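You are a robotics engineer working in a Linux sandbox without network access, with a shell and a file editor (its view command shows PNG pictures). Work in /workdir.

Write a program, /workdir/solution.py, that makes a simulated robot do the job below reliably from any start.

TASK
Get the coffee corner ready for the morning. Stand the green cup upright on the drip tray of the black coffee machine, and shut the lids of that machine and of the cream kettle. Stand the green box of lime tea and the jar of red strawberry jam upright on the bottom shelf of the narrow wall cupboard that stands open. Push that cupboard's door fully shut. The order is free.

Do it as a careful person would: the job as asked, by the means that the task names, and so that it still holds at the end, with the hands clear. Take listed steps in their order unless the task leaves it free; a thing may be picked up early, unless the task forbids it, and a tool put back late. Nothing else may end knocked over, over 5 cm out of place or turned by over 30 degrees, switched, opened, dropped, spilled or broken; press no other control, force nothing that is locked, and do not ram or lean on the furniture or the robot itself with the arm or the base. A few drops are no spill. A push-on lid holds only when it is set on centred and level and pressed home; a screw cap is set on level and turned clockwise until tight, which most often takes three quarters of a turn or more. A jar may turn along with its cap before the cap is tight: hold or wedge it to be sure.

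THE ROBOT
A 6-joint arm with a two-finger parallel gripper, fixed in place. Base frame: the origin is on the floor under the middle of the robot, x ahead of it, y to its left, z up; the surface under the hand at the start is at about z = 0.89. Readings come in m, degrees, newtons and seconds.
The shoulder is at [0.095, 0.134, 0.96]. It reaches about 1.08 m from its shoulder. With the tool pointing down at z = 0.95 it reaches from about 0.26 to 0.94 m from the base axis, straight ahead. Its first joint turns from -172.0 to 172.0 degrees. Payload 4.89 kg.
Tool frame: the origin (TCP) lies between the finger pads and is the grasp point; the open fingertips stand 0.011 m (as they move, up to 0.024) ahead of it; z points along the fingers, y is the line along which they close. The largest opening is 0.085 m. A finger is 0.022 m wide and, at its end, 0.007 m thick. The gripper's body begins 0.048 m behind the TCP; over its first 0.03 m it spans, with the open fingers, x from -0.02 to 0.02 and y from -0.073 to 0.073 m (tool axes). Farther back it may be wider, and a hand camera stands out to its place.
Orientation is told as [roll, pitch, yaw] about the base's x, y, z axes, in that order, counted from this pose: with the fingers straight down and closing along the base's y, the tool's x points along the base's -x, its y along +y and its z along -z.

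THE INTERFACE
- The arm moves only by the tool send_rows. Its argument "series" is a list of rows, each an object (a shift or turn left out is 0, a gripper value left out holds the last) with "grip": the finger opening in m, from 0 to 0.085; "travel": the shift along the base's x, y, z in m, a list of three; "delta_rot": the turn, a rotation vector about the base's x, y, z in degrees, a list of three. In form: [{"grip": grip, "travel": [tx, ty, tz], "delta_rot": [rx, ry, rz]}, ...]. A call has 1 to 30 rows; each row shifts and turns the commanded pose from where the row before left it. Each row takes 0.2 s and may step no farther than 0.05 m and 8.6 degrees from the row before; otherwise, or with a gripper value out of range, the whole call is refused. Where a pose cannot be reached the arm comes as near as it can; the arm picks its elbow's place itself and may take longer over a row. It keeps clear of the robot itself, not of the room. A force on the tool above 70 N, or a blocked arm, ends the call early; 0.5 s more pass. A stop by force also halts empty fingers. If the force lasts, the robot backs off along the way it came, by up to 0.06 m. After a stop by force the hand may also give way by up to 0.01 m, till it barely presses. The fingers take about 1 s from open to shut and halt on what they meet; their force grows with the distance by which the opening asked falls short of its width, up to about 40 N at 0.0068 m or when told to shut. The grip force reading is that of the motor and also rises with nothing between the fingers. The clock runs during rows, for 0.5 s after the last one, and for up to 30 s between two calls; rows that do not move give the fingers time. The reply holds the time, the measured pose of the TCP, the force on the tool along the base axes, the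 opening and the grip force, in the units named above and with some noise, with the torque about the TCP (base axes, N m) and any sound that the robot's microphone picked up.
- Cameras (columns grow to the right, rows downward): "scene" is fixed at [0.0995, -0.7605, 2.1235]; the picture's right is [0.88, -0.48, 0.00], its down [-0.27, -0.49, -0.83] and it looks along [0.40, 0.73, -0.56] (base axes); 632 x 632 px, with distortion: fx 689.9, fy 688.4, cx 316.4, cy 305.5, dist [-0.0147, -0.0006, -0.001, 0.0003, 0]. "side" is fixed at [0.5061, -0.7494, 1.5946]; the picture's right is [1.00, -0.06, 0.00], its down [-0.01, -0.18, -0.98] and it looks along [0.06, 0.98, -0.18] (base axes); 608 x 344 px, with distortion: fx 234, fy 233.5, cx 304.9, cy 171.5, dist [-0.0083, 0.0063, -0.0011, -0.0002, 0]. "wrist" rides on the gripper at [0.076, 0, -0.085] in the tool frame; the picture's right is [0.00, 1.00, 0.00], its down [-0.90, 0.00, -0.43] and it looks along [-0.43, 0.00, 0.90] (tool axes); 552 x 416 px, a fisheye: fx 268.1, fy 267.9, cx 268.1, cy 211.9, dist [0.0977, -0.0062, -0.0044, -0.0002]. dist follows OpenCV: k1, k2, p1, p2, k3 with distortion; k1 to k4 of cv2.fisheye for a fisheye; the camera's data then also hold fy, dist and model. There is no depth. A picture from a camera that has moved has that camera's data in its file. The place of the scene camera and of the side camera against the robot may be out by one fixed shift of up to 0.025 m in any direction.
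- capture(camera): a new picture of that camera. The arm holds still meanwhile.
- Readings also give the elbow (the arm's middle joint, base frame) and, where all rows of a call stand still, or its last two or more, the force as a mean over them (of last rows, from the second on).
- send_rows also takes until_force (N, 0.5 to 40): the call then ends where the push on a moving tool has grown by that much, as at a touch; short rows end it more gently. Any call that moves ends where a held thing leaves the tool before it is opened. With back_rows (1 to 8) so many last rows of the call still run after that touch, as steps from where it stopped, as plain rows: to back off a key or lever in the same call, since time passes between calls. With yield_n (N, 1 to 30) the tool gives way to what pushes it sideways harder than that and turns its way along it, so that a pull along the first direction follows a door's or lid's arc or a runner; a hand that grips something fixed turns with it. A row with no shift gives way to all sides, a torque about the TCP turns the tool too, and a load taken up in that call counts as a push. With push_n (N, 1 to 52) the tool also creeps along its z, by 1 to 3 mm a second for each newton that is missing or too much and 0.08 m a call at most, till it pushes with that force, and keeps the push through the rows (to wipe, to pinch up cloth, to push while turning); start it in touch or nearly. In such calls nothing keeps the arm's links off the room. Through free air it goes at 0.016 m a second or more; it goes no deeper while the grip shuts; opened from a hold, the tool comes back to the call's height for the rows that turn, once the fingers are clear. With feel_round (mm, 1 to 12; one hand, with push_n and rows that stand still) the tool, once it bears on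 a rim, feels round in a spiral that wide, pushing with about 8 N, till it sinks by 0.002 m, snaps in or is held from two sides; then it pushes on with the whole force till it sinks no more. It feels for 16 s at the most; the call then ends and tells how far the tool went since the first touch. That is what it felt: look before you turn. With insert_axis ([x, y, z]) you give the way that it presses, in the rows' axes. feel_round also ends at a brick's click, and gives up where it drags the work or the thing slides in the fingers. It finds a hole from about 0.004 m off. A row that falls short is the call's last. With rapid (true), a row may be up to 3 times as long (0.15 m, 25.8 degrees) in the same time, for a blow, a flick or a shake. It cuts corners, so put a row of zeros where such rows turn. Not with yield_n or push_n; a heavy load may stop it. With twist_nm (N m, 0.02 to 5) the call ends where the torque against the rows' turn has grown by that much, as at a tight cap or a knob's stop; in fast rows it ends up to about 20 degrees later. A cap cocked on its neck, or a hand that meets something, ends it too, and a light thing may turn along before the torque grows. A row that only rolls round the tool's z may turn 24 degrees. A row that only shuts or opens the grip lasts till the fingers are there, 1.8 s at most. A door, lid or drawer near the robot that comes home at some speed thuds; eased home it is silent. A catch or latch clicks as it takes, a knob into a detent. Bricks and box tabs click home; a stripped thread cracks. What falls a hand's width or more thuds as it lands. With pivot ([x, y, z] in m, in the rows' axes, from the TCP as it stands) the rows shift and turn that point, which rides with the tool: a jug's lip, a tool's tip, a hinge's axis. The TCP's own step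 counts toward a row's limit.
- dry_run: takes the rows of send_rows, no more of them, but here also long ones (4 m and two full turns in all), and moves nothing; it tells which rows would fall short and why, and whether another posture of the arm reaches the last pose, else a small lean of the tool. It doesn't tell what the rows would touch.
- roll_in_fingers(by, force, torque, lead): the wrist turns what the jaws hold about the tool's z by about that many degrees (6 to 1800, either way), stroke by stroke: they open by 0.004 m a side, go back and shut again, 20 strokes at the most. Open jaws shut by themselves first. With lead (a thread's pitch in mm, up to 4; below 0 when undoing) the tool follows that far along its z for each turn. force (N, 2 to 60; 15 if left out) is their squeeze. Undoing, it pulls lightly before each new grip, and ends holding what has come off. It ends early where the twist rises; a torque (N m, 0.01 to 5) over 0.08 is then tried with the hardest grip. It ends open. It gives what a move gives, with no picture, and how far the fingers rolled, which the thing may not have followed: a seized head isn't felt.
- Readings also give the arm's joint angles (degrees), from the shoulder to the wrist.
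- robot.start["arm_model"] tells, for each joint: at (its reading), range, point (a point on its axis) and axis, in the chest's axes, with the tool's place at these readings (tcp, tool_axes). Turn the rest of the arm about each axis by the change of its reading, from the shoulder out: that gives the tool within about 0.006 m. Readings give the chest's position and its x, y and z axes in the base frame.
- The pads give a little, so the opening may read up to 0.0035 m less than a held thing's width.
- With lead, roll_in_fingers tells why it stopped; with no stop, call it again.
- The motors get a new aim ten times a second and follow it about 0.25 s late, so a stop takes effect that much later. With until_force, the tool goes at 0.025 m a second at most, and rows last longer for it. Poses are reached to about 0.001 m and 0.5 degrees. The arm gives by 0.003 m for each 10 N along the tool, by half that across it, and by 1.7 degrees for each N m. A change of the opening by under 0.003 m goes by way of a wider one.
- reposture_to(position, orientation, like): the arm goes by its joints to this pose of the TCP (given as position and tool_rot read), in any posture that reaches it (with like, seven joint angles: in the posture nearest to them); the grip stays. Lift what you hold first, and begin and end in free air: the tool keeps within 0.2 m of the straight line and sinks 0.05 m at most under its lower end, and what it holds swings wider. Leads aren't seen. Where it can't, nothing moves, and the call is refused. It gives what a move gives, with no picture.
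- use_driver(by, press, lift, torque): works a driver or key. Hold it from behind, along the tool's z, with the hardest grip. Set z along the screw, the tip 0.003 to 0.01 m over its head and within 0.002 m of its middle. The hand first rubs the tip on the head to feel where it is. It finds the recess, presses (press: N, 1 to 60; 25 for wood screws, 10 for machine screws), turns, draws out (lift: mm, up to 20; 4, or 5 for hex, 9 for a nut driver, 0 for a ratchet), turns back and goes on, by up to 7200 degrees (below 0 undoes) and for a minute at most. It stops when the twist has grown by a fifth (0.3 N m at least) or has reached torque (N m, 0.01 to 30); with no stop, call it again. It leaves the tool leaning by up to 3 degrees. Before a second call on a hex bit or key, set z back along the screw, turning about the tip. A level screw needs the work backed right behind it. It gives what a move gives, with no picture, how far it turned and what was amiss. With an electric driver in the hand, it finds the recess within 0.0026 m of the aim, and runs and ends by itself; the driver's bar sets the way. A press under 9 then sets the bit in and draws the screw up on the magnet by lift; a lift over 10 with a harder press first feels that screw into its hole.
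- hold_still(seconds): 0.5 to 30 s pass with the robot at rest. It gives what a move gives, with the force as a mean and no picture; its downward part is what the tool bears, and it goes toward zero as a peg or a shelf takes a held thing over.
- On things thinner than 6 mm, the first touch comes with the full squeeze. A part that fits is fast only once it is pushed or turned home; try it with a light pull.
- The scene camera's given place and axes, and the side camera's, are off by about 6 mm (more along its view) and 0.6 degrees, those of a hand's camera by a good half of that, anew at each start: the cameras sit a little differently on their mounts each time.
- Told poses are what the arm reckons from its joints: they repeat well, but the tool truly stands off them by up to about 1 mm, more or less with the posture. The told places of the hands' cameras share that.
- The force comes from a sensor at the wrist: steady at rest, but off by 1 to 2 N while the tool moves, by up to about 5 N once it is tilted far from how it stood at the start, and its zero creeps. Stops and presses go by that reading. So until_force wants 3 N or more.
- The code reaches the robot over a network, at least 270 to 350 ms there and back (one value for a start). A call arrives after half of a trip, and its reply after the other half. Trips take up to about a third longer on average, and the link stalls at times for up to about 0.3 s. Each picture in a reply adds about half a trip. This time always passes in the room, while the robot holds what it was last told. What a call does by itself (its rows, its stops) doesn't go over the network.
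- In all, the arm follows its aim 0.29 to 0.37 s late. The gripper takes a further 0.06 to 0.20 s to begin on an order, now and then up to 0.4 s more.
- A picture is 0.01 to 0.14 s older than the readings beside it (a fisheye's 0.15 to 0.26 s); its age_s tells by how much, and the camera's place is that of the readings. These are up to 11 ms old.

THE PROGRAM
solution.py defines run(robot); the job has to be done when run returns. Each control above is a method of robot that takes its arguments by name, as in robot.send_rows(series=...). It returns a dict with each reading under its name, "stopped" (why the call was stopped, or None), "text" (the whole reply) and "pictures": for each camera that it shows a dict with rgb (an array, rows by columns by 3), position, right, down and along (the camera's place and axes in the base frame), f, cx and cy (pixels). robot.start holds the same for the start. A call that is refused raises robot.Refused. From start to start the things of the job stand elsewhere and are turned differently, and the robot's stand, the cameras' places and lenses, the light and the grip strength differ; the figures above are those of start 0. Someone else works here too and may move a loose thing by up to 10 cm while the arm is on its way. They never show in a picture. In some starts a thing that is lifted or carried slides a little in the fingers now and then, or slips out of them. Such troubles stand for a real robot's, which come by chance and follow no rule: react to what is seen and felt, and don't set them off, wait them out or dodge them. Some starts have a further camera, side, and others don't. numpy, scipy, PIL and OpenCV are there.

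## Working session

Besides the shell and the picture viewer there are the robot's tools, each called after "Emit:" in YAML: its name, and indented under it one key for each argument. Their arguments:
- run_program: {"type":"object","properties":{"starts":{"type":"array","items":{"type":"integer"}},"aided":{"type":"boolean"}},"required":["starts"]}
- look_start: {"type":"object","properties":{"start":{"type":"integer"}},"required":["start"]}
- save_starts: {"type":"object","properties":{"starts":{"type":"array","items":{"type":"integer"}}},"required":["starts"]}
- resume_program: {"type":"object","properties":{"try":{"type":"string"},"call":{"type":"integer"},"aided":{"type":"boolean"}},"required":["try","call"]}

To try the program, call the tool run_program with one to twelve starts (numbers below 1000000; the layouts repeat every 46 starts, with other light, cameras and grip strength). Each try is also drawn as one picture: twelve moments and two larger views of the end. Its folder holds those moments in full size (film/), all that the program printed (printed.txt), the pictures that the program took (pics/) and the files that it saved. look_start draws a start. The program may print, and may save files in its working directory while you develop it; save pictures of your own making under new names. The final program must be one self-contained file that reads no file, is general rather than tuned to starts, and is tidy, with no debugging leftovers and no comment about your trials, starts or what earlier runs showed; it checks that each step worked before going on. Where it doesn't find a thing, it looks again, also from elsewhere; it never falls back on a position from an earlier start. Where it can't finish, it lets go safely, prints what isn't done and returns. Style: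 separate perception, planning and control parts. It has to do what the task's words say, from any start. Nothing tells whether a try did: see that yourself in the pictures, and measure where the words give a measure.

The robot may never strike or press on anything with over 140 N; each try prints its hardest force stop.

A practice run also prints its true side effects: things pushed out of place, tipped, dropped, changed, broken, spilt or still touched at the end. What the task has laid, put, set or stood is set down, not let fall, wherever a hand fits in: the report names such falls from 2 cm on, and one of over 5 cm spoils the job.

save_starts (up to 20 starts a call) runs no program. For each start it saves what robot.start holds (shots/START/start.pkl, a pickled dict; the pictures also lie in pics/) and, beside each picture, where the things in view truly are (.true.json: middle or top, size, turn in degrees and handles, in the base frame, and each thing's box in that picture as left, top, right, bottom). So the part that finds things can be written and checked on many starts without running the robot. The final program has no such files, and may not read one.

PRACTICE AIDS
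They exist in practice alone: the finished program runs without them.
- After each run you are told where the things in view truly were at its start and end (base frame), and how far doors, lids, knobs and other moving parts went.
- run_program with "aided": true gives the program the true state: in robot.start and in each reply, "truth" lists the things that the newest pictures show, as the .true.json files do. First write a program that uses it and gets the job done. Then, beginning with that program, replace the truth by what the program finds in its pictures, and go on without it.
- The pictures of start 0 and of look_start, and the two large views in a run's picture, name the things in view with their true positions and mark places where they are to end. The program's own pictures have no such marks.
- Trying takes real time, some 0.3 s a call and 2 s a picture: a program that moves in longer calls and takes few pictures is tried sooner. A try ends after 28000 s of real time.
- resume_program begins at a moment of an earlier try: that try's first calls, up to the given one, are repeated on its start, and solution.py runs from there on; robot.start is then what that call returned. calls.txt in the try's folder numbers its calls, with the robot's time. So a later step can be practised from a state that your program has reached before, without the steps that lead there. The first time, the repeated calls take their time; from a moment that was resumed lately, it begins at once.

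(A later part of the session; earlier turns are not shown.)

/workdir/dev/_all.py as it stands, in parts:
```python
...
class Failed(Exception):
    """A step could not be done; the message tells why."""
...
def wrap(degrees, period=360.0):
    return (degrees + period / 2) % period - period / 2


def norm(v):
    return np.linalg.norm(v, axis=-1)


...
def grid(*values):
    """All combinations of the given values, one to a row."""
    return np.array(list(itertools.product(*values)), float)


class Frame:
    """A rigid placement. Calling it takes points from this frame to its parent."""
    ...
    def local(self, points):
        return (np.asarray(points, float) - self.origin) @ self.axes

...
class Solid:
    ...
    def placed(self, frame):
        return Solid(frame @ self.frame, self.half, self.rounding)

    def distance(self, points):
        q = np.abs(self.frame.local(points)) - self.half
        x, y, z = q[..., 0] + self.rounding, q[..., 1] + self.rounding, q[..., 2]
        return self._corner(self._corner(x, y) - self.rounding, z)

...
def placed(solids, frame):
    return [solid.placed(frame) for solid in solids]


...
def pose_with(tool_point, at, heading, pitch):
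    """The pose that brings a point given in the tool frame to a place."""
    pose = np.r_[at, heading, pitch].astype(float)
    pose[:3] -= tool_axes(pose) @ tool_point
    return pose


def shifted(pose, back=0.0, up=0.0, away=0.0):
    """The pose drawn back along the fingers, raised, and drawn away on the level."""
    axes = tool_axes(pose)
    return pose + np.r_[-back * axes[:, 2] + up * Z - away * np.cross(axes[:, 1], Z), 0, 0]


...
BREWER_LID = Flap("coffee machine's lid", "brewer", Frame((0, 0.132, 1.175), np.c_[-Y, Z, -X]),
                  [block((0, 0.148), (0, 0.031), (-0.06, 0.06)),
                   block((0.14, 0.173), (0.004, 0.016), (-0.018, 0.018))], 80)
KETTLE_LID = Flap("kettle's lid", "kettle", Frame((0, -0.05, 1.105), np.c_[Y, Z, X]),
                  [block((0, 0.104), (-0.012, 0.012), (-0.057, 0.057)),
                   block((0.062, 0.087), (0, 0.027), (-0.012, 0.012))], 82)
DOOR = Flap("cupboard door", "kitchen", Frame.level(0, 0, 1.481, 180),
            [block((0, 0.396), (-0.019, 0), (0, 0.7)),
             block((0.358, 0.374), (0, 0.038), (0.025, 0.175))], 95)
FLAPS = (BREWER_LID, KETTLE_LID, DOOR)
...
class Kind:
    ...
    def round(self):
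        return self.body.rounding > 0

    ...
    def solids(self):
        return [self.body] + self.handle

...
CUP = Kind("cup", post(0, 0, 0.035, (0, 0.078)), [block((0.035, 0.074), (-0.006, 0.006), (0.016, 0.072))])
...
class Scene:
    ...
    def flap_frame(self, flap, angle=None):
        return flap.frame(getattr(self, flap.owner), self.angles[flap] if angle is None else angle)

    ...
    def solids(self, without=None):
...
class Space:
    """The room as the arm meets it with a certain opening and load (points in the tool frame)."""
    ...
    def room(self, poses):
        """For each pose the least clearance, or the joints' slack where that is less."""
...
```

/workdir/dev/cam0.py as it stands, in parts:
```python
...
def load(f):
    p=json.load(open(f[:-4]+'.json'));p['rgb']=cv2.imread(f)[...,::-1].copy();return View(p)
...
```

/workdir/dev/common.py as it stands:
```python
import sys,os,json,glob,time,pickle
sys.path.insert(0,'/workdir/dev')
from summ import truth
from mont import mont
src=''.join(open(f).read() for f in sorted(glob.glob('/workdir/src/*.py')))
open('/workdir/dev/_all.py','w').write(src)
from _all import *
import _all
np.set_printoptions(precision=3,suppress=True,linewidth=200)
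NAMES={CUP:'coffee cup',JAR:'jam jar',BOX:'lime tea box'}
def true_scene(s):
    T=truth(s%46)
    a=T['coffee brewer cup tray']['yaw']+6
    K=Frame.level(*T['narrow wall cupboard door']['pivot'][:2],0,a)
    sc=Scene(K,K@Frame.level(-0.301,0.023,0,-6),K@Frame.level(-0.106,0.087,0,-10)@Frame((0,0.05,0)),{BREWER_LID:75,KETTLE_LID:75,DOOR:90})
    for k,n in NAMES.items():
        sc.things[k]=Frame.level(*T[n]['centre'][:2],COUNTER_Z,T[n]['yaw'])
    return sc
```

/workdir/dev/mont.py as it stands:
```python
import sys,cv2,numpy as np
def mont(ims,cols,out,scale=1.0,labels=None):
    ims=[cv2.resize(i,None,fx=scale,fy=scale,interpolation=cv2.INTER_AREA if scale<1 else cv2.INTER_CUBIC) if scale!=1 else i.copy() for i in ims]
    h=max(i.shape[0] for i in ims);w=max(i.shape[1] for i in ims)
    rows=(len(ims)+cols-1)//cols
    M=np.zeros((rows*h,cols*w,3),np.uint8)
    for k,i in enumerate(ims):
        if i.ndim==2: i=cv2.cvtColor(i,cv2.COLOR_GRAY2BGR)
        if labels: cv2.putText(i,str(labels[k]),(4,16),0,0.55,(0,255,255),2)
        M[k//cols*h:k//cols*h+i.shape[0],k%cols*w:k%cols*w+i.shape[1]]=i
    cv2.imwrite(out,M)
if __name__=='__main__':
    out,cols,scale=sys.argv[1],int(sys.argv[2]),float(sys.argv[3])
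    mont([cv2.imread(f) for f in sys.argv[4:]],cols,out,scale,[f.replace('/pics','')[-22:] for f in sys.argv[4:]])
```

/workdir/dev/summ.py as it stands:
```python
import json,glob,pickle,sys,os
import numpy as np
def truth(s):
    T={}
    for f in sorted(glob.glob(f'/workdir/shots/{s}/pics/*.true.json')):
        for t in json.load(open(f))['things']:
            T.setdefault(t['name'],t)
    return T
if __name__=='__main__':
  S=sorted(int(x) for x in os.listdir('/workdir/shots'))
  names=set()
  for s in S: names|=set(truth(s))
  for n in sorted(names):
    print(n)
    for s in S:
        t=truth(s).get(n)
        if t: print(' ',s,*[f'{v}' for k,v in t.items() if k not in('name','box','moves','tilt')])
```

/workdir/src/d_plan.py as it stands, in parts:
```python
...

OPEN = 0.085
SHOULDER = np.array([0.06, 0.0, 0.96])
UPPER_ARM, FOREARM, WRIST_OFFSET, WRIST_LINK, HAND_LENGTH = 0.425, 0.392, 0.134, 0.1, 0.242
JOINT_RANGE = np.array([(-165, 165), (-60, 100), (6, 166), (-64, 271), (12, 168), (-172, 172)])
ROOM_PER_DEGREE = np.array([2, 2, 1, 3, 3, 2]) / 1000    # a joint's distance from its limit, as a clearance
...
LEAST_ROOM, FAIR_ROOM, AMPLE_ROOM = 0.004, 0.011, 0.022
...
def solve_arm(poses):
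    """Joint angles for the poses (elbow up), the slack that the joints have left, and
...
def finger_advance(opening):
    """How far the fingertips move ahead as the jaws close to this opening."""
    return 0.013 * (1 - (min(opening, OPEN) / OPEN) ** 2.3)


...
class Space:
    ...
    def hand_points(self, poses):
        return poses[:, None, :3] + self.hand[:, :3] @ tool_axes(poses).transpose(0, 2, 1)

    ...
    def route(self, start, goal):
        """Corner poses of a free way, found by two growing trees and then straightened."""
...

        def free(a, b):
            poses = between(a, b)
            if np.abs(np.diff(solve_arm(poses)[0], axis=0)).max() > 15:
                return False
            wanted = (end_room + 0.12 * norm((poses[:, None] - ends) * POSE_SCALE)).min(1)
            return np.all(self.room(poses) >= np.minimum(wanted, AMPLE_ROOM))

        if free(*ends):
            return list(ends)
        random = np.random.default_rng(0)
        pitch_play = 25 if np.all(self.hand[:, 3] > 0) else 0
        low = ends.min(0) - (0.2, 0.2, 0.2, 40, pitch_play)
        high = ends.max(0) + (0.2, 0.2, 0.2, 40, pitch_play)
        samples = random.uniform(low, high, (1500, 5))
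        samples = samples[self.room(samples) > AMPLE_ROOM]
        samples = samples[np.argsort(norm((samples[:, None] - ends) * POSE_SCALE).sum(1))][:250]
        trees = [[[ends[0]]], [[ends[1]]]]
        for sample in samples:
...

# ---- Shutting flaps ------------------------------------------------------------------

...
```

```bash
cd /workdir; python3 - <<'EOF'
import re
p='src/d_plan.py';s=open(p).read()
s=s.replace("(6, 166), (-64, 271), (12, 168)","(6, 163), (-64, 271), (12, 147)")
open(p,'w').write(s)
p='dev/common.py';s=open(p).read()
s=s.replace("COUNTER_Z,T[n]['yaw'])","COUNTER_Z,T[n]['yaw'])@Frame((-0.0195*(k is CUP),0,0))")
open(p,'w').write(s)
EOF
cat dev/t_plan.py dev/t_flap.py dev/t_door.py; python3 - <<'EOF'
import sys;sys.path.insert(0,'/workdir/dev')
from common import *
for s in range(34):
    sc=true_scene(s);K=sc.kitchen
    st=pickle.load(open(f'/workdir/shots/{s}/start.pkl','rb'))
    print(s,round(K.yaw),K.local((0,0,0))[:2],K.local(st['position']),[(K.local(f.origin)[:2],round(wrap(f.yaw-K.yaw))) for f in sc.things.values()])
EOF
```

```text
from common import *
def sim(s,sc):
    t=time.time();out=[];K=sc.kitchen
    pose=np.r_[K((-0.33,-0.2,1.15)),K.yaw+60,70]
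    for n in range(8):
        kinds=[k for k in KINDS if not is_home(sc,k)]
        if not kinds:break
        p=plan_next_move(sc,kinds)
        if p is None: out.append('NONE '+str([k.name for k in kinds]));break
        hold=tool_frame(p.grasp).inverse()@sc.things[p.kind]
        fin=set_down_pose(hold,p.spot.point,p.heading)
        try:
            w1=len(Space(sc.solids()).route(pose,shifted(p.grasp,back=STAND_OFF)))
            w2=len(Space(sc.solids(without=p.kind),grasp_width(p.kind,hold),hold(p.kind.hull)).route(shifted(p.grasp,up=LIFT),way_in(fin,p.spot)[0]))
        except Failed: w1=w2='NOWAY'
        pose=way_out(fin,p.spot)[-1]
        out.append(f"{p.kind.name[-3:]}{'' if p.spot.run_in else '*'} h{wrap(p.grasp[3]-K.yaw):.0f} p{p.grasp[4]:.0f}>{K.local(p.spot.point)[0]:.2f} h{wrap(p.heading-K.yaw):.0f} r{p.room*1000:.0f} w{w1}{w2}")
        sc=sc.with_thing(p.kind,tool_frame(fin)@hold)
    print(s,K.local(SHOULDER)[:2].round(2),' | '.join(out),f'{time.time()-t:.0f}s',flush=True)
if __name__=='__main__':
  for s in (map(int,sys.argv[1:]) if sys.argv[1:] else range(34)): sim(s,true_scene(s))
from common import *
for s in (0,1,3,7,10,19):
    sc=true_scene(s);sc.things={};K=sc.kitchen
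    for f in FLAPS:
        t=time.time();w=plan_stroke(sc,f)
        r=Space(sc.solids(without=f),STROKES[f].opening).room(w)
        q=solve_arm(w)[0]
        try: n=len(Space(sc.solids(),STROKES[f].opening).route(np.r_[K((-0.33,-0.2,1.15)),K.yaw+60,70],w[0]))
        except Failed:n=None
        print(s,f.name[:6],w[0,3:]-[K.yaw,0],w[-1,3:]-[K.yaw,0],r.min().round(3),q[0].round(0),q[len(q)//2].round(0),q[-1].round(0),n,round(time.time()-t,1))
from common import *
for s in (10,19):
  sc=true_scene(s);sc.things={};K=sc.kitchen;sc.angles.update({BREWER_LID:0,KETTLE_LID:0})
  for r in (0.22,0.29):
    print(s,r,'headings 0..200')
    H=np.arange(0,201,10)
    for p in (-60,-45,-30,-15,15,30,45):
      line=''
      for ang in (90,75,60,45,30,15,0):
        fr=sc.flap_frame(DOOR,ang)
        poses=np.array([pose_with(0.013*Z,fr((r,0.014,0.028)),K.yaw+h,p) for h in H])
        b=Space(placed(DOOR.solids,fr),0);b.hand=b.hand[b.hand[:,2]<-0.06]
        rm=np.minimum(Space(sc.solids(without=DOOR),0).room(poses),b.room(poses))
        line+=''.join('#' if x>0.02 else '+' if x>0.008 else '.' for x in rm)+' '
      print(f'{p:4d}',line)
0 -45 [-0.598 -0.62 ] [-0.263 -0.251  1.23 ] [(array([-0.472, -0.05 ]), -98), (array([-0.356, -0.121]), -83), (array([-0.228, -0.232]), -143)]
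1 -45 [-0.548 -0.62 ] [-0.221 -0.24   1.23 ] [(array([-0.476, -0.064]), -173), (array([-0.18 , -0.162]), -14), (array([-0.022, -0.209]), -103)]
2 -45 [-0.598 -0.57 ] [-0.388 -0.064  1.23 ] [(array([-0.334, -0.232]), -110), (array([-0.178, -0.232]), 75), (array([-0.062, -0.105]), -49)]
3 0 [-0.598 -0.57 ] [-0.087 -0.454  1.229] [(array([-0.38 , -0.142]), -52), (array([-0.152, -0.116]), 176), (array([-0.086, -0.27 ]), -164)]
4 -45 [-0.548 -0.62 ] [-0.217 -0.246  1.23 ] [(array([-0.397, -0.226]), -166), (array([-0.062, -0.219]), 104), (array([-0.096, -0.12 ]), 166)]
5 0 [-0.598 -0.57 ] [-0.087 -0.444  1.23 ] [(array([-0.559, -0.091]), 33), (array([-0.223, -0.174]), 54), (array([-0.044, -0.168]), 57)]
6 -45 [-0.548 -0.62 ] [-0.23  -0.226  1.23 ] [(array([-0.502, -0.062]), 10), (array([-0.363, -0.105]), 168), (array([-0.209, -0.182]), -14)]
7 -45 [-0.499 -0.62 ] [-0.193 -0.208  1.23 ] [(array([-0.387, -0.237]), -13), (array([-0.433, -0.119]), -100), (array([-0.145, -0.18 ]), -156)]
8 -45 [-0.598 -0.62 ] [-0.477 -0.21   1.23 ] [(array([-0.305, -0.133]), -126), (array([-0.202, -0.179]), 102), (array([-0.03 , -0.078]), 101)]
9 -45 [-0.548 -0.62 ] [-0.225 -0.233  1.23 ] [(array([-0.509, -0.063]), 46), (array([-0.405, -0.213]), -159), (array([-0.024, -0.238]), -45)]
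10 -45 [-0.648 -0.62 ] [-0.443 -0.111  1.23 ] [(array([-0.509, -0.148]), -168), (array([-0.298, -0.211]), 70), (array([-0.069, -0.18 ]), 8)]
11 -45 [-0.499 -0.62 ] [-0.188 -0.215  1.23 ] [(array([-0.496, -0.221]), -156), (array([-0.25 , -0.203]), 58), (array([-0.065, -0.267]), 157)]
12 -45 [-0.548 -0.62 ] [-0.219 -0.244  1.23 ] [(array([-0.355, -0.104]), -99), (array([-0.157, -0.105]), -165), (array([-0.025, -0.163]), -103)]
13 -45 [-0.499 -0.62 ] [-0.194 -0.207  1.23 ] [(array([-0.546, -0.053]), -117), (array([-0.298, -0.232]), 157), (array([-0.071, -0.099]), 91)]
14 0 [-0.598 -0.57 ] [-0.087 -0.442  1.23 ] [(array([-0.465, -0.074]), 141), (array([-0.325, -0.164]), 121), (array([-0.072, -0.178]), -79)]
15 -45 [-0.499 -0.62 ] [-0.182 -0.223  1.23 ] [(array([-0.387, -0.124]), -41), (array([-0.018, -0.232]), 158), (array([-0.062, -0.082]), -151)]
16 -45 [-0.548 -0.62 ] [-0.225 -0.233  1.229] [(array([-0.505, -0.066]), -62), (array([-0.273, -0.098]), 178), (array([-0.048, -0.115]), 129)]
17 -45 [-0.499 -0.62 ] [-0.192 -0.21   1.23 ] [(array([-0.565, -0.08 ]), 42), (array([-0.196, -0.2  ]), 11), (array([-0.054, -0.083]), 32)]
18 -45 [-0.598 -0.57 ] [-0.474 -0.163  1.229] [(array([-0.51 , -0.062]), -58), (array([-0.345, -0.202]), 137), (array([-0.024, -0.144]), 73)]
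19 -45 [-0.498 -0.57 ] [-0.181 -0.174  1.23 ] [(array([-0.439, -0.152]), -4), (array([-0.269, -0.113]), -152), (array([-0.119, -0.235]), -80)]
20 -45 [-0.548 -0.571] [-0.212 -0.205  1.23 ] [(array([-0.374, -0.117]), -18), (array([-0.313, -0.25 ]), 144), (array([-0.106, -0.232]), -140)]
21 -45 [-0.499 -0.62 ] [-0.184 -0.221  1.229] [(array([-0.302, -0.139]), -110), (array([-0.168, -0.173]), 12), (array([-0.047, -0.126]), -165)]
22 -45 [-0.548 -0.62 ] [-0.221 -0.239  1.23 ] [(array([-0.563, -0.22 ]), -94), (array([-0.054, -0.274]), 179), (array([-0.186, -0.11 ]), -89)]
23 0 [-0.548 -0.57 ] [-0.167 -0.42   1.23 ] [(array([-0.538, -0.098]), -133), (array([-0.193, -0.213]), 58), (array([-0.078, -0.089]), -133)]
24 -45 [-0.498 -0.57 ] [-0.179 -0.177  1.23 ] [(array([-0.366, -0.189]), 155), (array([-0.183, -0.241]), -153), (array([-0.206, -0.105]), 150)]
25 -45 [-0.598 -0.62 ] [-0.258 -0.261  1.23 ] [(array([-0.528, -0.251]), 7), (array([-0.293, -0.135]), 36), (array([-0.057, -0.23 ]), -115)]
26 -45 [-0.548 -0.62 ] [-0.226 -0.233  1.23 ] [(array([-0.541, -0.075]), 26), (array([-0.29 , -0.187]), 164), (array([-0.113, -0.236]), 157)]
27 -45 [-0.548 -0.62 ] [-0.218 -0.244  1.229] [(array([-0.307, -0.148]), 163), (array([-0.17 , -0.206]), 15), (array([-0.062, -0.069]), 88)]
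28 -45 [-0.548 -0.62 ] [-0.223 -0.237  1.23 ] [(array([-0.488, -0.151]), 163), (array([-0.268, -0.245]), -160), (array([-0.13 , -0.218]), -97)]
29 -45 [-0.598 -0.62 ] [-0.257 -0.262  1.23 ] [(array([-0.41 , -0.148]), -87), (array([-0.322, -0.264]), 97), (array([-0.168, -0.254]), -22)]
30 -45 [-0.648 -0.62 ] [-0.518 -0.216  1.23 ] [(array([-0.499, -0.19 ]), 89), (array([-0.394, -0.255]), 30), (array([-0.076, -0.17 ]), -20)]
31 -45 [-0.598 -0.57 ] [-0.469 -0.166  1.229] [(array([-0.472, -0.173]), 104), (array([-0.204, -0.201]), 116), (array([-0.09 , -0.206]), -91)]
32 0 [-0.598 -0.57 ] [-0.087 -0.438  1.23 ] [(array([-0.499, -0.095]), 79), (array([-0.364, -0.115]), -105), (array([-0.093, -0.18 ]), -123)]
33 -45 [-0.548 -0.62 ] [-0.223 -0.236  1.23 ] [(array([-0.402, -0.168]), 104), (array([-0.067, -0.062]), 10), (array([-0.296, -0.15 ]), 135)]
```

```bash
cd /workdir; cat > dev/t_door.py <<'EOF'
from common import *
for s in (10,19,3):
  sc=true_scene(s);sc.things={};K=sc.kitchen;sc.angles.update({BREWER_LID:0,KETTLE_LID:0})
  for r in (0.22,0.30):
    print(s,r,'headings 0..200')
    H=np.arange(0,201,10)
    for p in (-85,-75,-60,-45,-30,-15,15,30):
      line=''
      for ang in (90,75,60,45,30,15,0):
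        fr=sc.flap_frame(DOOR,ang)
        poses=np.array([pose_with(0.015*Z,fr((r,0.014,0.025)),K.yaw+h,p) for h in H])
        b=Space(placed(DOOR.solids,fr),0);b.hand=b.hand[6:]
        rm=np.minimum(Space(sc.solids(without=DOOR),0).room(poses),b.room(poses)+0.008)
        line+=''.join('#' if x>0.02 else '+' if x>0.011 else '.' for x in rm)+' '
      print(f'{p:4d}',line)
EOF
python3 dev/t_door.py
```

```text
10 0.22 headings 0..200
 -85 ..................... ++................... ...............+++++. ..................... ..................... ......++++++++++..... .........++.......... 
 -75 ..................... ..................... ..............+...... ..................... ..................... ......++++++++++..... ......++###++........ 
 -60 ..................... ..................... ..................... ..................... .......+++........... ......++###+.+....... ......+#####+........ 
 -45 ..................... ..................... ..........+.......... .........+........... .......++#+.......... ......+#####+........ ....++######+........ 
 -30 ..................... ..................... ..........+.......... ........+#+.......... .......+###.......... .....+######......... ....+#######......... 
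 -15 ..................... ..................... ..................... ........+.+.......... ......++#+........... .....+####+.......... ...++######.......... 
  15 ..................... ..................... ..................... ........+.+.......... ......++#+.+......... .....+####+.......... ...++######.......... 
  30 ..................... ..................... ..................... ........+#+.......... .......+###.......... .....+#####.......... ....+######.......... 
10 0.3 headings 0..200
 -85 +++.................. ..................... ..................... ..................... ..................... ..................... ..................... 
 -75 ..................... ..................... ..................... ..................... ..................... ..................... ...........+......... 
 -60 ..................... ..................... ..................... ..................... .......+............. ......++#+........... .......+###++........ 
 -45 ..................... ..................... ..................... ..................... .......+++........... ......+####.......... ....++#######+....... 
 -30 ..................... ..................... ..................... ........+............ .......+##........... .....+#####+......... ....+########........ 
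 -15 ..................... ..................... ..................... ..................... ........++........... ......+++#+.......... .....++####+......... 
  15 ..................... ..................... ..................... ..................... .........++#......... ........+#+.+........ ......+####++........ 
  30 ..................... ..................... ..................... ..................... ..........+#......... ........+###......... .......+####......... 
19 0.22 headings 0..200
 -85 ..................... ..................... ..................... ..................... ..................... ..................... ..................... 
 -75 ..................... ..................... ..................... ..................... ..................... ..................... ..................... 
 -60 ..................... ..................... ..................... ..................... .......+............. ......+++............ ......+##+........... 
 -45 ..................... ..................... ..................... ..................... .......+++........... ......+###+.......... ....++#####+......... 
 -30 ..................... ..................... ..................... ........+.....+...... .......+##........... .....+#####.......... ....+#######......... 
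 -15 ..................... ...........+......... ...........##+....... ........+..+##+...... ......++#+..+##...... .....+####....+...... ...++######.......... 
  15 ..................... ..................... .........++#......... ........+.##+........ ......++#++##........ .....+####.+#+....... ...++######.++....... 
  30 ..................... ..................... ..........++......... ........+###......... .......+#####........ .....+#######........ ....+########........ 
19 0.3 headings 0..200
 -85 ..................... ..................... ..................... ..................... ..................... ..................... ..................... 
 -75 ..................... ..................... ..................... ..................... ..................... ..................... ..................... 
 -60 ..................... ..................... ................++... ................+++.. ..................... ......+++............ ........++........... 
 -45 ..................... ..................... .............+###+... .............+####+.. .......++......+++... ......+###+.......... ....++######......... 
 -30 ..................... ...........+##+...... ...........####+..... ...........+####+.... .......+#+...+###+... .....+#####....++.... ....+#######+........ 
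 -15 ..................... ............+........ ...........++........ ..........++#+....... ........+..+##++..... ......+++#...###+.... .....++####+......... 
  15 ..................... ..................... ............+........ ...........+#+....... .........+####+...... ........+#.+##+...... ......+####+.#+...... 
  30 ..................... ..................... ..................... ...........++........ ..........+##+....... ........+#####....... .......+######....... 
3 0.22 headings 0..200
 -85 +++..........+++..... ..................... ..................... ..................... ..................... ..................... .........++++++...... 
 -75 ..................... ..................... ..................... ..................... ..................... ..................... ......++++++......... 
 -60 ..................... ..................... ..................... ..................... .......++............ ......++#+........... ......+####++........ 
 -45 ..................... ..................... ..................... .........+........... .......++#........... ......+####.......... ....++######++....... 
 -30 ..................... ..................... ..................... ........+#........... .......+###.......... .....+#####+......... ....+########........ 
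 -15 ..................... ..................... ..................... ........+............ ......++#+........... .....+####+.......... ...++######.......... 
  15 ..................... ..................... ..........+.......... ........+.++......... ......++#+.+......... .....+####+.+........ ...++######.+........ 
  30 ..................... ..................... ..........+.......... ........+##.......... .......+####......... .....+######......... ....+#######......... 
3 0.3 headings 0..200
 -85 ..................... ..................... ..................... ..................... ..................... ..................... ..................... 
 -75 ..................... ..................... ..................... ..................... ..................... ..................... ..................... 
 -60 ..................... ..................... ..................... ..................... .......+............. ......+++............ ........##+.......... 
 -45 ..................... ..................... ..................... ..................... .......+++........... ......+###+.......... ....++######+........ 
 -30 ..................... ..................... ..................... ........+............ .......+##........... .....+#####.......... ....+########........ 
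 -15 ..................... ..................... ...........++........ ...........+##....... ........++..+#+...... ......+++#+.......... .....++####+......... 
  15 ..................... ..................... ..................... ...........+......... .........++##........ ........+#+.#........ ......+####+.+....... 
  30 ..................... ..................... ..................... ...........+......... ..........+#+........ ........+####........ .......+#####........ 
```

```bash
cd /workdir; F=($(ls runs/004_start1/pics/*wrist.png)); python3 dev/mont.py view/m.png 5 0.7 ${F[@]:18:14}; awk '/FLAP coffee/{f=1} f{print} /FLAP cupb/{if(f) exit}' runs/004_start1/printed.txt | sed 's/the force on the tool changed.*line,//; s/as far along.*\[.mean/[mean/' | cut -c1-170
```

```text
FLAP coffee machine's lid
  #62 166.1 14r uf=None p=[0.6932, 0.2171, 1.3074] F=[1.6, -0.2, -0.4] o=0.0852 g=0.0  ['mean force: [1.93, 0.15, -0.08]']
  #63 168.5 7r uf=None p=[0.6897, 0.2881, 1.3376] F=[1.8, -0.1, 0.4] o=0.0852 g=0.0  ['mean force: [2.01, -0.1, 0.31]']
  #64 170.9 7r uf=None p=[0.7177, 0.3514, 1.3722] F=[1.6, -0.1, 0.1] o=0.0852 g=0.1  ['mean force: [1.93, 0.04, 0.24]']
err [-0.0003 -0.0004 -0.0001] [ 0.0502 -0.1009]
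  #65 173.5 2r uf=None p=[0.7176, 0.3514, 1.3722] F=[1.7, 0.2, 0.1] o=0.0 g=21.8  ['mean force: [1.57, 0.13, 0.11]']
look flap0 66 [75.0, 75.0, 90.0]
  #67 177.4 8r uf=8 p=[0.7434, 0.3718, 1.3499] F=[2.0, 0.1, 0.4] o=0.0 g=21.8  ['mean force: [1.82, 0.19, 0.14]']
  #68 182.1 10r uf=20 p=[0.6794, 0.3224, 1.3324] F=[1.7, 0.1, 0.1] o=0.0 g=21.7  ['mean force: [1.48, 0.14, 0.14]']
look flap 69 [57.8, 75.0, 90.0]
  #70 185.8 7r uf=20 p=[0.6506, 0.2995, 1.3083] F=[1.5, 0.2, 0.1] o=0.0 g=21.9  ['mean force: [1.48, 0.2, -0.07]', 'heard: click']
look flap 71 [-0.0, 75.0, 90.0]
  #72 189.5 7r uf=20 p=[0.6305, 0.284, 1.2737] F=[1.1, 0.2, 0.4] o=0.0 g=21.3  ['mean force: [1.13, 0.06, 0.13]']
look flap 73 [-0.0, 75.0, 90.0]
  #74 193.0 7r uf=20 p=[0.6197, 0.276, 1.2356] F=[0.8, -0.1, 0.4] o=0.0 g=21.9  ['mean force: [1.1, -0.13, 0.12]']
look flap 75 [-0.0, 75.0, 90.0]
  #76 196.2 16r uf=10 p=[0.6192, 0.276, 1.2288] F=[0.2, -0.2, 0.6] o=0.0 g=22.0 stopped in row 9:  as far along as the tool got"]
press -0.006806601717798121
  #77 197.5 0r uf=None p=[0.6193, 0.2759, 1.2289] F=[0.8, -0.1, 0.2] o=0.0 g=22.2  ['mean force: [0.78, -0.03, 0.3]']
look pressed 78 [-0.0, 75.0, 90.0]
  #79 200.2 6r uf=None p=[0.6203, 0.2767, 1.2549] F=[0.8, -0.5, -0.3] o=0.0 g=21.8  ['mean force: [0.97, -0.06, -0.21]']
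  #80 202.8 8r uf=None p=[0.5897, 0.2594, 1.2907] F=[0.9, -0.1, 0.1] o=0.0 g=22.0  ['mean force: [0.98, 0.0, 0.06]']
  #81 205.4 2r uf=None p=[0.59, 0.2597, 1.2905] F=[1.2, 0.1, -0.1] o=0.0852 g=0.1  ['mean force: [1.19, -0.04, -0.02]']
look after 82 [-0.0, 75.0, 90.0]
FLAP kettle's lid
  #83 209.3 11r uf=None p=[0.7605, 0.1514, 1.2257] F=[0.8, 0.4, 0.1] o=0.0852 g=0.0  ['mean force: [1.08, 0.19, 0.26]']
err [-0.0003  0.0002  0.    ] [-0.1414 -0.13  ]
  #84 211.2 2r uf=None p=[0.7605, 0.1514, 1.2258] F=[0.9, 0.4, 0.3] o=0.0504 g=0.3  ['mean force: [0.9, 0.28, 0.2]']
look flap0 85 [-0.0, 75.0, 90.0]
  #86 215.1 8r uf=8 p=[0.7935, 0.174, 1.1938] F=[0.7, -0.1, 0.2] o=0.0504 g=0.0  ['mean force: [0.96, -0.1, 0.13]']
  #87 217.8 6r uf=20 p=[0.8202, 0.1922, 1.1911] F=[0.6, -0.1, 0.0] o=0.0504 g=0.1  ['mean force: [0.76, -0.05, 0.26]', 'heard: click']
look flap 88 [-0.0, -0.0, 90.0]
  #89 220.6 5r uf=20 p=[0.8359, 0.2045, 1.1819] F=[0.7, -0.2, 0.2] o=0.0504 g=0.2  ['mean force: [0.76, 0.03, 0.24]']
look flap 90 [-0.0, -0.0, 90.0]
  #91 223.4 5r uf=20 p=[0.8502, 0.2134, 1.1665] F=[0.7, -0.4, 0.1] o=0.0504 g=0.2  ['mean force: [0.82, -0.22, 0.06]']
look flap 92 [-0.0, -0.0, 90.0]
  #93 226.2 5r uf=20 p=[0.8594, 0.2201, 1.1491] F=[0.8, -0.1, 0.4] o=0.0504 g=0.1  ['mean force: [0.89, -0.07, 0.3]']
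look flap 94 [-0.0, -0.0, 90.0]
  #95 230.4 16r uf=10 p=[0.859, 0.2202, 1.1343] F=[1.0, 0.3, 1.8] o=0.0504 g=0.0 stopped in row 14:  as far along as the tool got"]
press -0.014626210483720703
  #96 231.7 0r uf=None p=[0.8591, 0.2202, 1.1344] F=[1.9, 0.5, 3.5] o=0.0504 g=0.5  ['mean force: [1.82, 0.43, 3.33]']
look pressed 97 [-0.0, -0.0, 90.0]
  #98 234.4 6r uf=None p=[0.8591, 0.2202, 1.1682] F=[0.4, 0.2, -0.3] o=0.0504 g=0.1  ['mean force: [0.63, 0.21, -0.17]']
  #99 237.0 8r uf=None p=[0.8332, 0.2014, 1.2065] F=[0.6, 0.5, 0.0] o=0.0504 g=0.0  ['mean force: [0.71, 0.12, -0.25]']
  #100 239.0 2r uf=None p=[0.8332, 0.2015, 1.2064] F=[0.9, 0.1, -0.3] o=0.0852 g=0.0  ['mean force: [0.85, 0.16, -0.13]']
look after 101 [-0.0, -0.0, 90.0]
FLAP cupboard door
```

View /workdir/view/m.png

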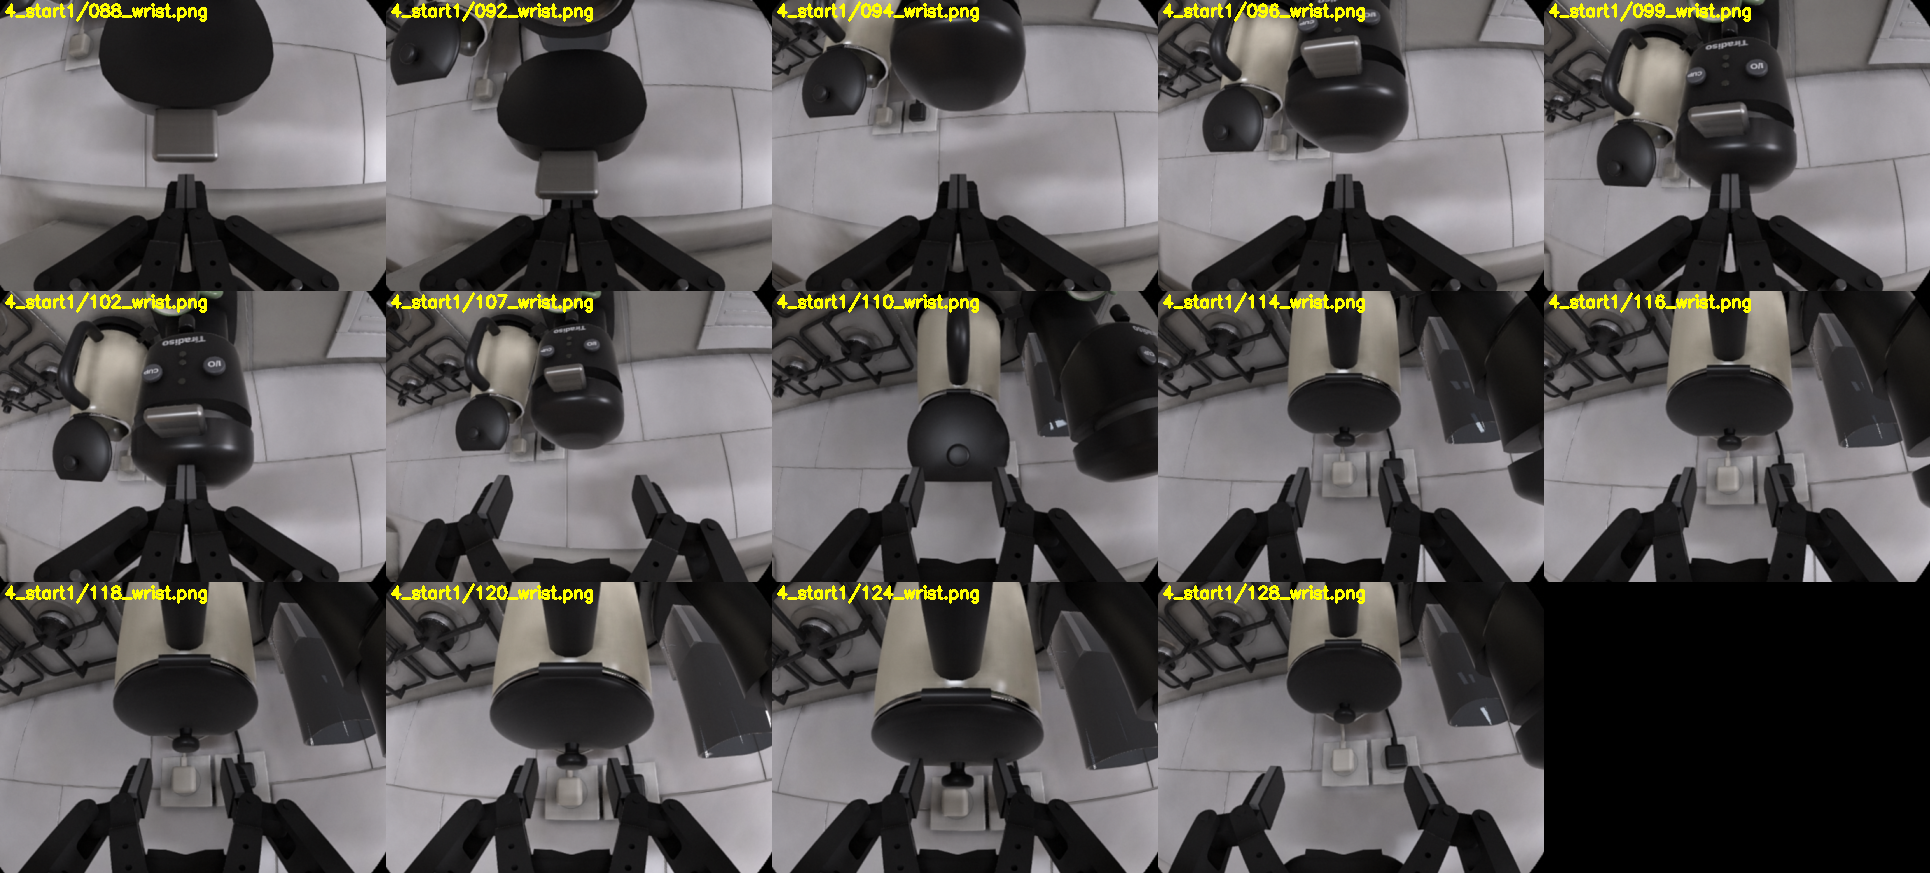

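```bash
cd /workdir; df -h . | tail -1; python3 - <<'EOF'
p='src/d_plan.py';s=open(p).read()
i=s.index("# ---- Shutting flaps")
s=s[:i]+'''# ---- Looking -------------------------------------------------------------------------

CLEAR_SIGHT = np.array([-0.14, 0, 0.99])        # the hand camera's line of sight past the fingers


def plan_looks(space, target, heading, pitch, distance):
    """Poses with room from which the hand camera sees the target, the nearest to the wish first."""
    changes = grid(range(-70, 71, 10), range(-30, 31, 10), (-0.08, -0.04, 0, 0.04, 0.08))
    changes = changes[np.argsort(norm(changes * (1, 1.3, 300)))]
    poses = np.array([pose_with(HAND_CAMERA + d * CLEAR_SIGHT, target, h, p)
                      for h, p, d in changes + (heading, pitch, distance)])
    return poses[space.room(poses) >= AMPLE_ROOM]


# ---- Shutting flaps ------------------------------------------------------------------

@dataclass
class Stroke:
    """How the fingers push a flap: their opening, how far they reach in to it, and for each of two
    angles the fingertips' spot in its frame and the headings and pitches to try."""
    opening: float
    reach_in: float
    angles: tuple
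    spots: tuple
    headings: tuple
    pitches: tuple


STROKES = {
    BREWER_LID: [Stroke(0.0, 0.015, (75, 0), ((0.15, 0.03, 0), (0.125, 0.03, 0)),
                        ((70, 80, 90),) * 2, ((18, 22, 26), (45, 55)))],
    KETTLE_LID: [Stroke(0.05, 0.04, (75, 0), ((0.07, 0.01, 0),) * 2, ((82, 90), (90,)), ((35, 45), (50, 60)))],
    # The jaws straddle the door's lower edge and draw it round; the fingertips then push its face.
    DOOR: [Stroke(OPEN, 0.06, (90, 25), ((0.24, -0.03, 0.021),) * 2,
                  ((65, 75, 85), (20, 30, 40, 50)), ((-75, -65, -55),) * 2),
           Stroke(0.0, 0.05, (36, 0), ((0.24, 0, 0.03),) * 2, ((80, 90, 100), (60, 70, 80, 90)), ((-35, -25),) * 2)],
}
START_GAP, PRESS_GAP = 0.018, 0.008


def plan_stroke(scene, flap):
    """The next stroke, and its poses from a stand-off round the flap's arc to just short of its end."""
    angle = scene.angles[flap]
    stroke = next((stroke for stroke in STROKES[flap] if angle > stroke.angles[1] + 11), STROKES[flap][-1])
    options = grid(stroke.headings[0], stroke.pitches[0], stroke.headings[1], stroke.pitches[1])
    options[:, ::2] += getattr(scene, flap.owner).yaw
    space = Space(scene.solids(without=flap), stroke.opening)
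    tip = (0.011 + finger_advance(stroke.opening)) * Z

    def bearing_on(angle, gap):
        """Poses whose fingers stand off the flap by the gap, and the room that they leave."""
        share = np.interp(angle, stroke.angles[::-1], (0, 1))
        frame = scene.flap_frame(flap, angle)
        spot = frame(np.array([share, 1 - share]) @ stroke.spots)
        poses = np.array([pose_with(tip, spot, *(share * o[:2] + (1 - share) * o[2:])) for o in options])
        for _ in range(8):
            gaps = np.min([s.distance(space.hand_points(poses)) for s in placed(flap.solids, frame)], 0) - space.hand[:, 3]
            poses[:, :3] += np.outer(gap - gaps[:, :8].min(1), frame.axes[:, 1])
        only_fingers_bear = Space(placed(flap.solids, frame), stroke.opening).room(poses) > min(gap, FAIR_ROOM) - 0.003
        return poses, np.where(only_fingers_bear, space.room(poses), 0)

    arc = np.linspace(angle, stroke.angles[1], 2 + int(abs(angle - stroke.angles[1]) / 6))
    steps = [bearing_on(angle, START_GAP)] + [bearing_on(a, 0) for a in arc[1:-1]] + [bearing_on(arc[-1], PRESS_GAP)]
    stand_offs = np.array([shifted(pose, back=stroke.reach_in) for pose in steps[0][0]])
    steps.insert(0, (stand_offs, space.room(stand_offs)))
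    ways, rooms = np.stack([poses for poses, _ in steps], 1), np.min([room for _, room in steps], 0)
    travel = np.array([np.abs(np.diff(solve_arm(way)[0], axis=0)).sum() for way in ways])
    best = np.argmax(np.minimum(rooms, AMPLE_ROOM + 0.008) - 1e-5 * travel)
    if rooms[best] < LEAST_ROOM:
        raise Failed(f"no room to push the {flap.name}")
    return stroke, ways[best]
'''
s=s.replace("""        if free(*ends):
            return list(ends)
""","""        if end_room[1] < -0.002:
            raise Failed("no room for the arm at its goal")
        if free(*ends):
            return list(ends)
""")
s=s.replace("OPEN = 0.085\n","OPEN = 0.085\nHAND_CAMERA = np.array([0.076, 0, -0.085])\n")
open(p,'w').write(s)
EOF
cat > dev/t_flap.py <<'EOF'
from common import *
for s in (0,1,2,3,7,10,19,23):
    sc=true_scene(s);sc.things={};K=sc.kitchen
    pose=np.r_[K((-0.33,-0.2,1.1)),K.yaw+60,70]
    for f in FLAPS+(DOOR,):
        t=time.time();st,w=plan_stroke(sc,f)
        r=Space(sc.solids(without=f),st.opening).room(w)
        q=solve_arm(w)[0]
        try: n=len(Space(sc.solids(),st.opening).route(pose,w[0]))
        except Failed as e:n=e
        arc=np.linspace(sc.angles[f],st.angles[1],len(w)-1)
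        sp=Space([],st.opening)
        g=np.min([np.min([x.distance(sp.hand_points(p[None]))[0] for x in placed(f.solids,sc.flap_frame(f,a))],0)-sp.hand[:,3] for p,a in zip(w[1:],arc)],0)
        print(s,f.name[:6],w[0,3:]-[K.yaw,0],w[-1,3:]-[K.yaw,0],r.min().round(3),q[0].round(0),q[-1].round(0),n,(g[:18].reshape(-1,2).min(1)*1000).round(0)[:6],(g[18:].min()*1000).round(0),round(time.time()-t,1))
        sc.angles[f]=st.angles[1];pose=shifted(w[-1],back=0.06)
EOF
python3 dev/t_flap.py
```

```text
/dev/vda        252G  1.6G   80G   2% /
0 coffee [84. 22.] [74. 45.] 0.017 [  6.  17.  74. 155.  60. -13.] [  3.  -1.  98. 139.  72. -19.] 3 [-0.  4.  1. -0. 20. 35.] 9.0 2.4
0 kettle [80. 45.] [80. 50.] 0.018 [-11.  14.  80. 129.  59. -37.] [ -3.  32.  64. 129.  67. -31.] 2 [-0.  8. 15. 31. 57. 75.] 48.0 0.1
0 cupboa [ 65. -55.] [ 50. -65.] 0.008 [-40.  29.  79. 268.  60.  55.] [ -3.  26.  80. 262.  87.   7.] 2 [-0. -0. -0. 13. 26. 43.] 21.0 0.2
0 cupboa [ 83.056 -31.944] [ 90. -25.] 0.029 [-36.   7.  95. 257.  35.  61.] [-16.  15.  81. 230.  37.  38.] 2 [-0.  9. 18. 23. 44. 55.] 56.0 0.1
1 coffee [84. 22.] [74. 45.] 0.017 [ 10.  15.  77. 157.  64. -12.] [  8.  -4. 101. 140.  75. -15.] 3 [-0.  4.  1. -0. 20. 35.] 9.0 2.1
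1 kettle [80. 45.] [80. 50.] 0.018 [ -9.  10.  86. 132.  61. -34.] [ -0.  28.  70. 133.  68. -28.] 2 [-0.  8. 15. 31. 57. 75.] 48.0 0.1Traceback (most recent call last):
  File "/workdir/dev/t_flap.py", line 6, in <module>
    t=time.time();st,w=plan_stroke(sc,f)
                       ~~~~~~~~~~~^^^^^^
  File "/workdir/dev/_all.py", line 696, in plan_stroke
    raise Failed(f"no room to push the {flap.name}")
_all.Failed: no room to push the cupboard door
```

```bash
cd /workdir; python3 - <<'EOF'
p='src/d_plan.py';s=open(p).read()
s=s.replace('''    # The jaws straddle the door's lower edge and draw it round; the fingertips then push its face.
    DOOR: [Stroke(OPEN, 0.06, (90, 25), ((0.24, -0.03, 0.021),) * 2,
                  ((65, 75, 85), (20, 30, 40, 50)), ((-75, -65, -55),) * 2),''','''    # The fingertips first swing the door round from below its lower edge, then push on its face.
    DOOR: [Stroke(0.0, 0.06, (90, 20), ((0.28, 0, 0.012), (0.22, 0, 0.012)),
                  (range(10, 61, 10), range(50, 101, 10)), ((-65, -60, -55), (-60, -55, -50))),''')
s=s.replace("Stroke(0.0, 0.05, (36, 0)","Stroke(0.0, 0.05, (31, 0)")
open(p,'w').write(s)
EOF
python3 dev/t_flap.py | grep cupb
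```

```text
0 cupboa [ 20. -55.] [ 50. -55.] 0.031 [-32.  27.  88. 261.  86.   6.] [ -7.  20.  91. 257.  83.  10.] 2 [-0. -0.  4. 15. 44. 62.] 40.0 0.9
0 cupboa [ 83.548 -25.   ] [ 90. -25.] 0.029 [-35.   4.  94. 247.  30.  55.] [-16.  15.  81. 230.  37.  38.] 2 [-0. 10. 20. 28. 52. 58.] 61.0 0.1
1 cupboa [ 10. -55.] [ 50. -55.] 0.024 [-26.  23.  94. 263.  95.  -7.] [ -3.  16.  96. 258.  85.   7.] 2 [-0. -0.  4. 15. 44. 62.] 40.0 0.9
1 cupboa [ 83.548 -25.   ] [ 90. -25.] 0.029 [-33.  -2. 101. 246.  30.  52.] [-13.  10.  88. 229.  40.  34.] 2 [-0. 10. 20. 28. 52. 58.] 61.0 0.1
2 cupboa [ 10. -55.] [ 50. -55.] 0.028 [-34.  25.  91. 262.  90.  -1.] [-13.  15.  98. 259.  80.  15.] 2 [-0. -0.  4. 15. 44. 62.] 40.0 0.7
2 cupboa [ 83.548 -25.   ] [ 90. -25.] 0.029 [-44.   2.  93. 260.  26.  73.] [-23.  11.  85. 237.  33.  46.] 2 [-0. 10. 20. 28. 52. 58.] 61.0 0.1
3 cupboa [ 10. -55.] [ 50. -55.] 0.029 [ 16.  26.  90. 261.  94.  -5.] [ 38.  18.  94. 257.  83.  10.] 2 [-0. -0.  4. 15. 44. 62.] 40.0 0.9
3 cupboa [ 83.548 -25.   ] [ 90. -25.] 0.029 [  9.   2.  97. 249.  29.  57.] [ 29.  13.  84. 231.  38.  37.] 2 [-0. 10. 20. 28. 52. 58.] 61.0 0.1
7 cupboa [ 10. -55.] [ 50. -55.] 0.017 [-24.  18. 101. 265.  96.  -9.] [  2.  13. 100. 258.  88.   2.] 2 [ 0. -0.  4. 15. 44. 62.] 40.0 0.8
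7 cupboa [ 83.548 -31.452] [ 90. -25.] 0.029 [-28.  -5. 109. 250.  39.  50.] [ -9.   6.  94. 227.  43.  30.] 2 [-0.  9. 19. 26. 50. 62.] 59.0 0.1
10 cupboa [ 20. -55.] [ 50. -55.] 0.041 [-34.  33.  79. 257.  85.   7.] [-11.  24.  85. 255.  81.  13.] 2 [-0. -0.  4. 15. 44. 62.] 40.0 1.1
10 cupboa [ 83.548 -25.   ] [ 90. -25.] 0.029 [-36.  11.  86. 248.  29.  58.] [-19.  21.  73. 231.  35.  41.] 2 [-0. 10. 20. 28. 52. 58.] 61.0 0.1
19 cupboa [ 10. -55.] [ 50. -55.] 0.014 [-31.  14. 107. 266.  92.  -3.] [ -4.   7. 107. 260.  85.   7.] 2 [-0. -0.  4. 15. 44. 62.] 40.0 0.9
19 cupboa [ 83.548 -31.452] [ 90. -25.] 0.029 [-39.  -9. 109. 261.  33.  68.] [-16.   1.  98. 232.  38.  37.] 2 [-0.  9. 19. 26. 50. 62.] 59.0 0.1
23 cupboa [ 10. -55.] [ 50. -55.] 0.021 [ 18.  21.  98. 264.  95.  -7.] [ 43.  14.  99. 258.  86.   6.] 2 [-0. -0.  4. 15. 44. 62.] 40.0 1.0
23 cupboa [ 83.548 -31.452] [ 90. -25.] 0.029 [ 14.  -2. 105. 253.  37.  55.] [ 33.   8.  91. 229.  40.  33.] 2 [-0.  9. 19. 26. 50. 62.] 59.0 0.1
```

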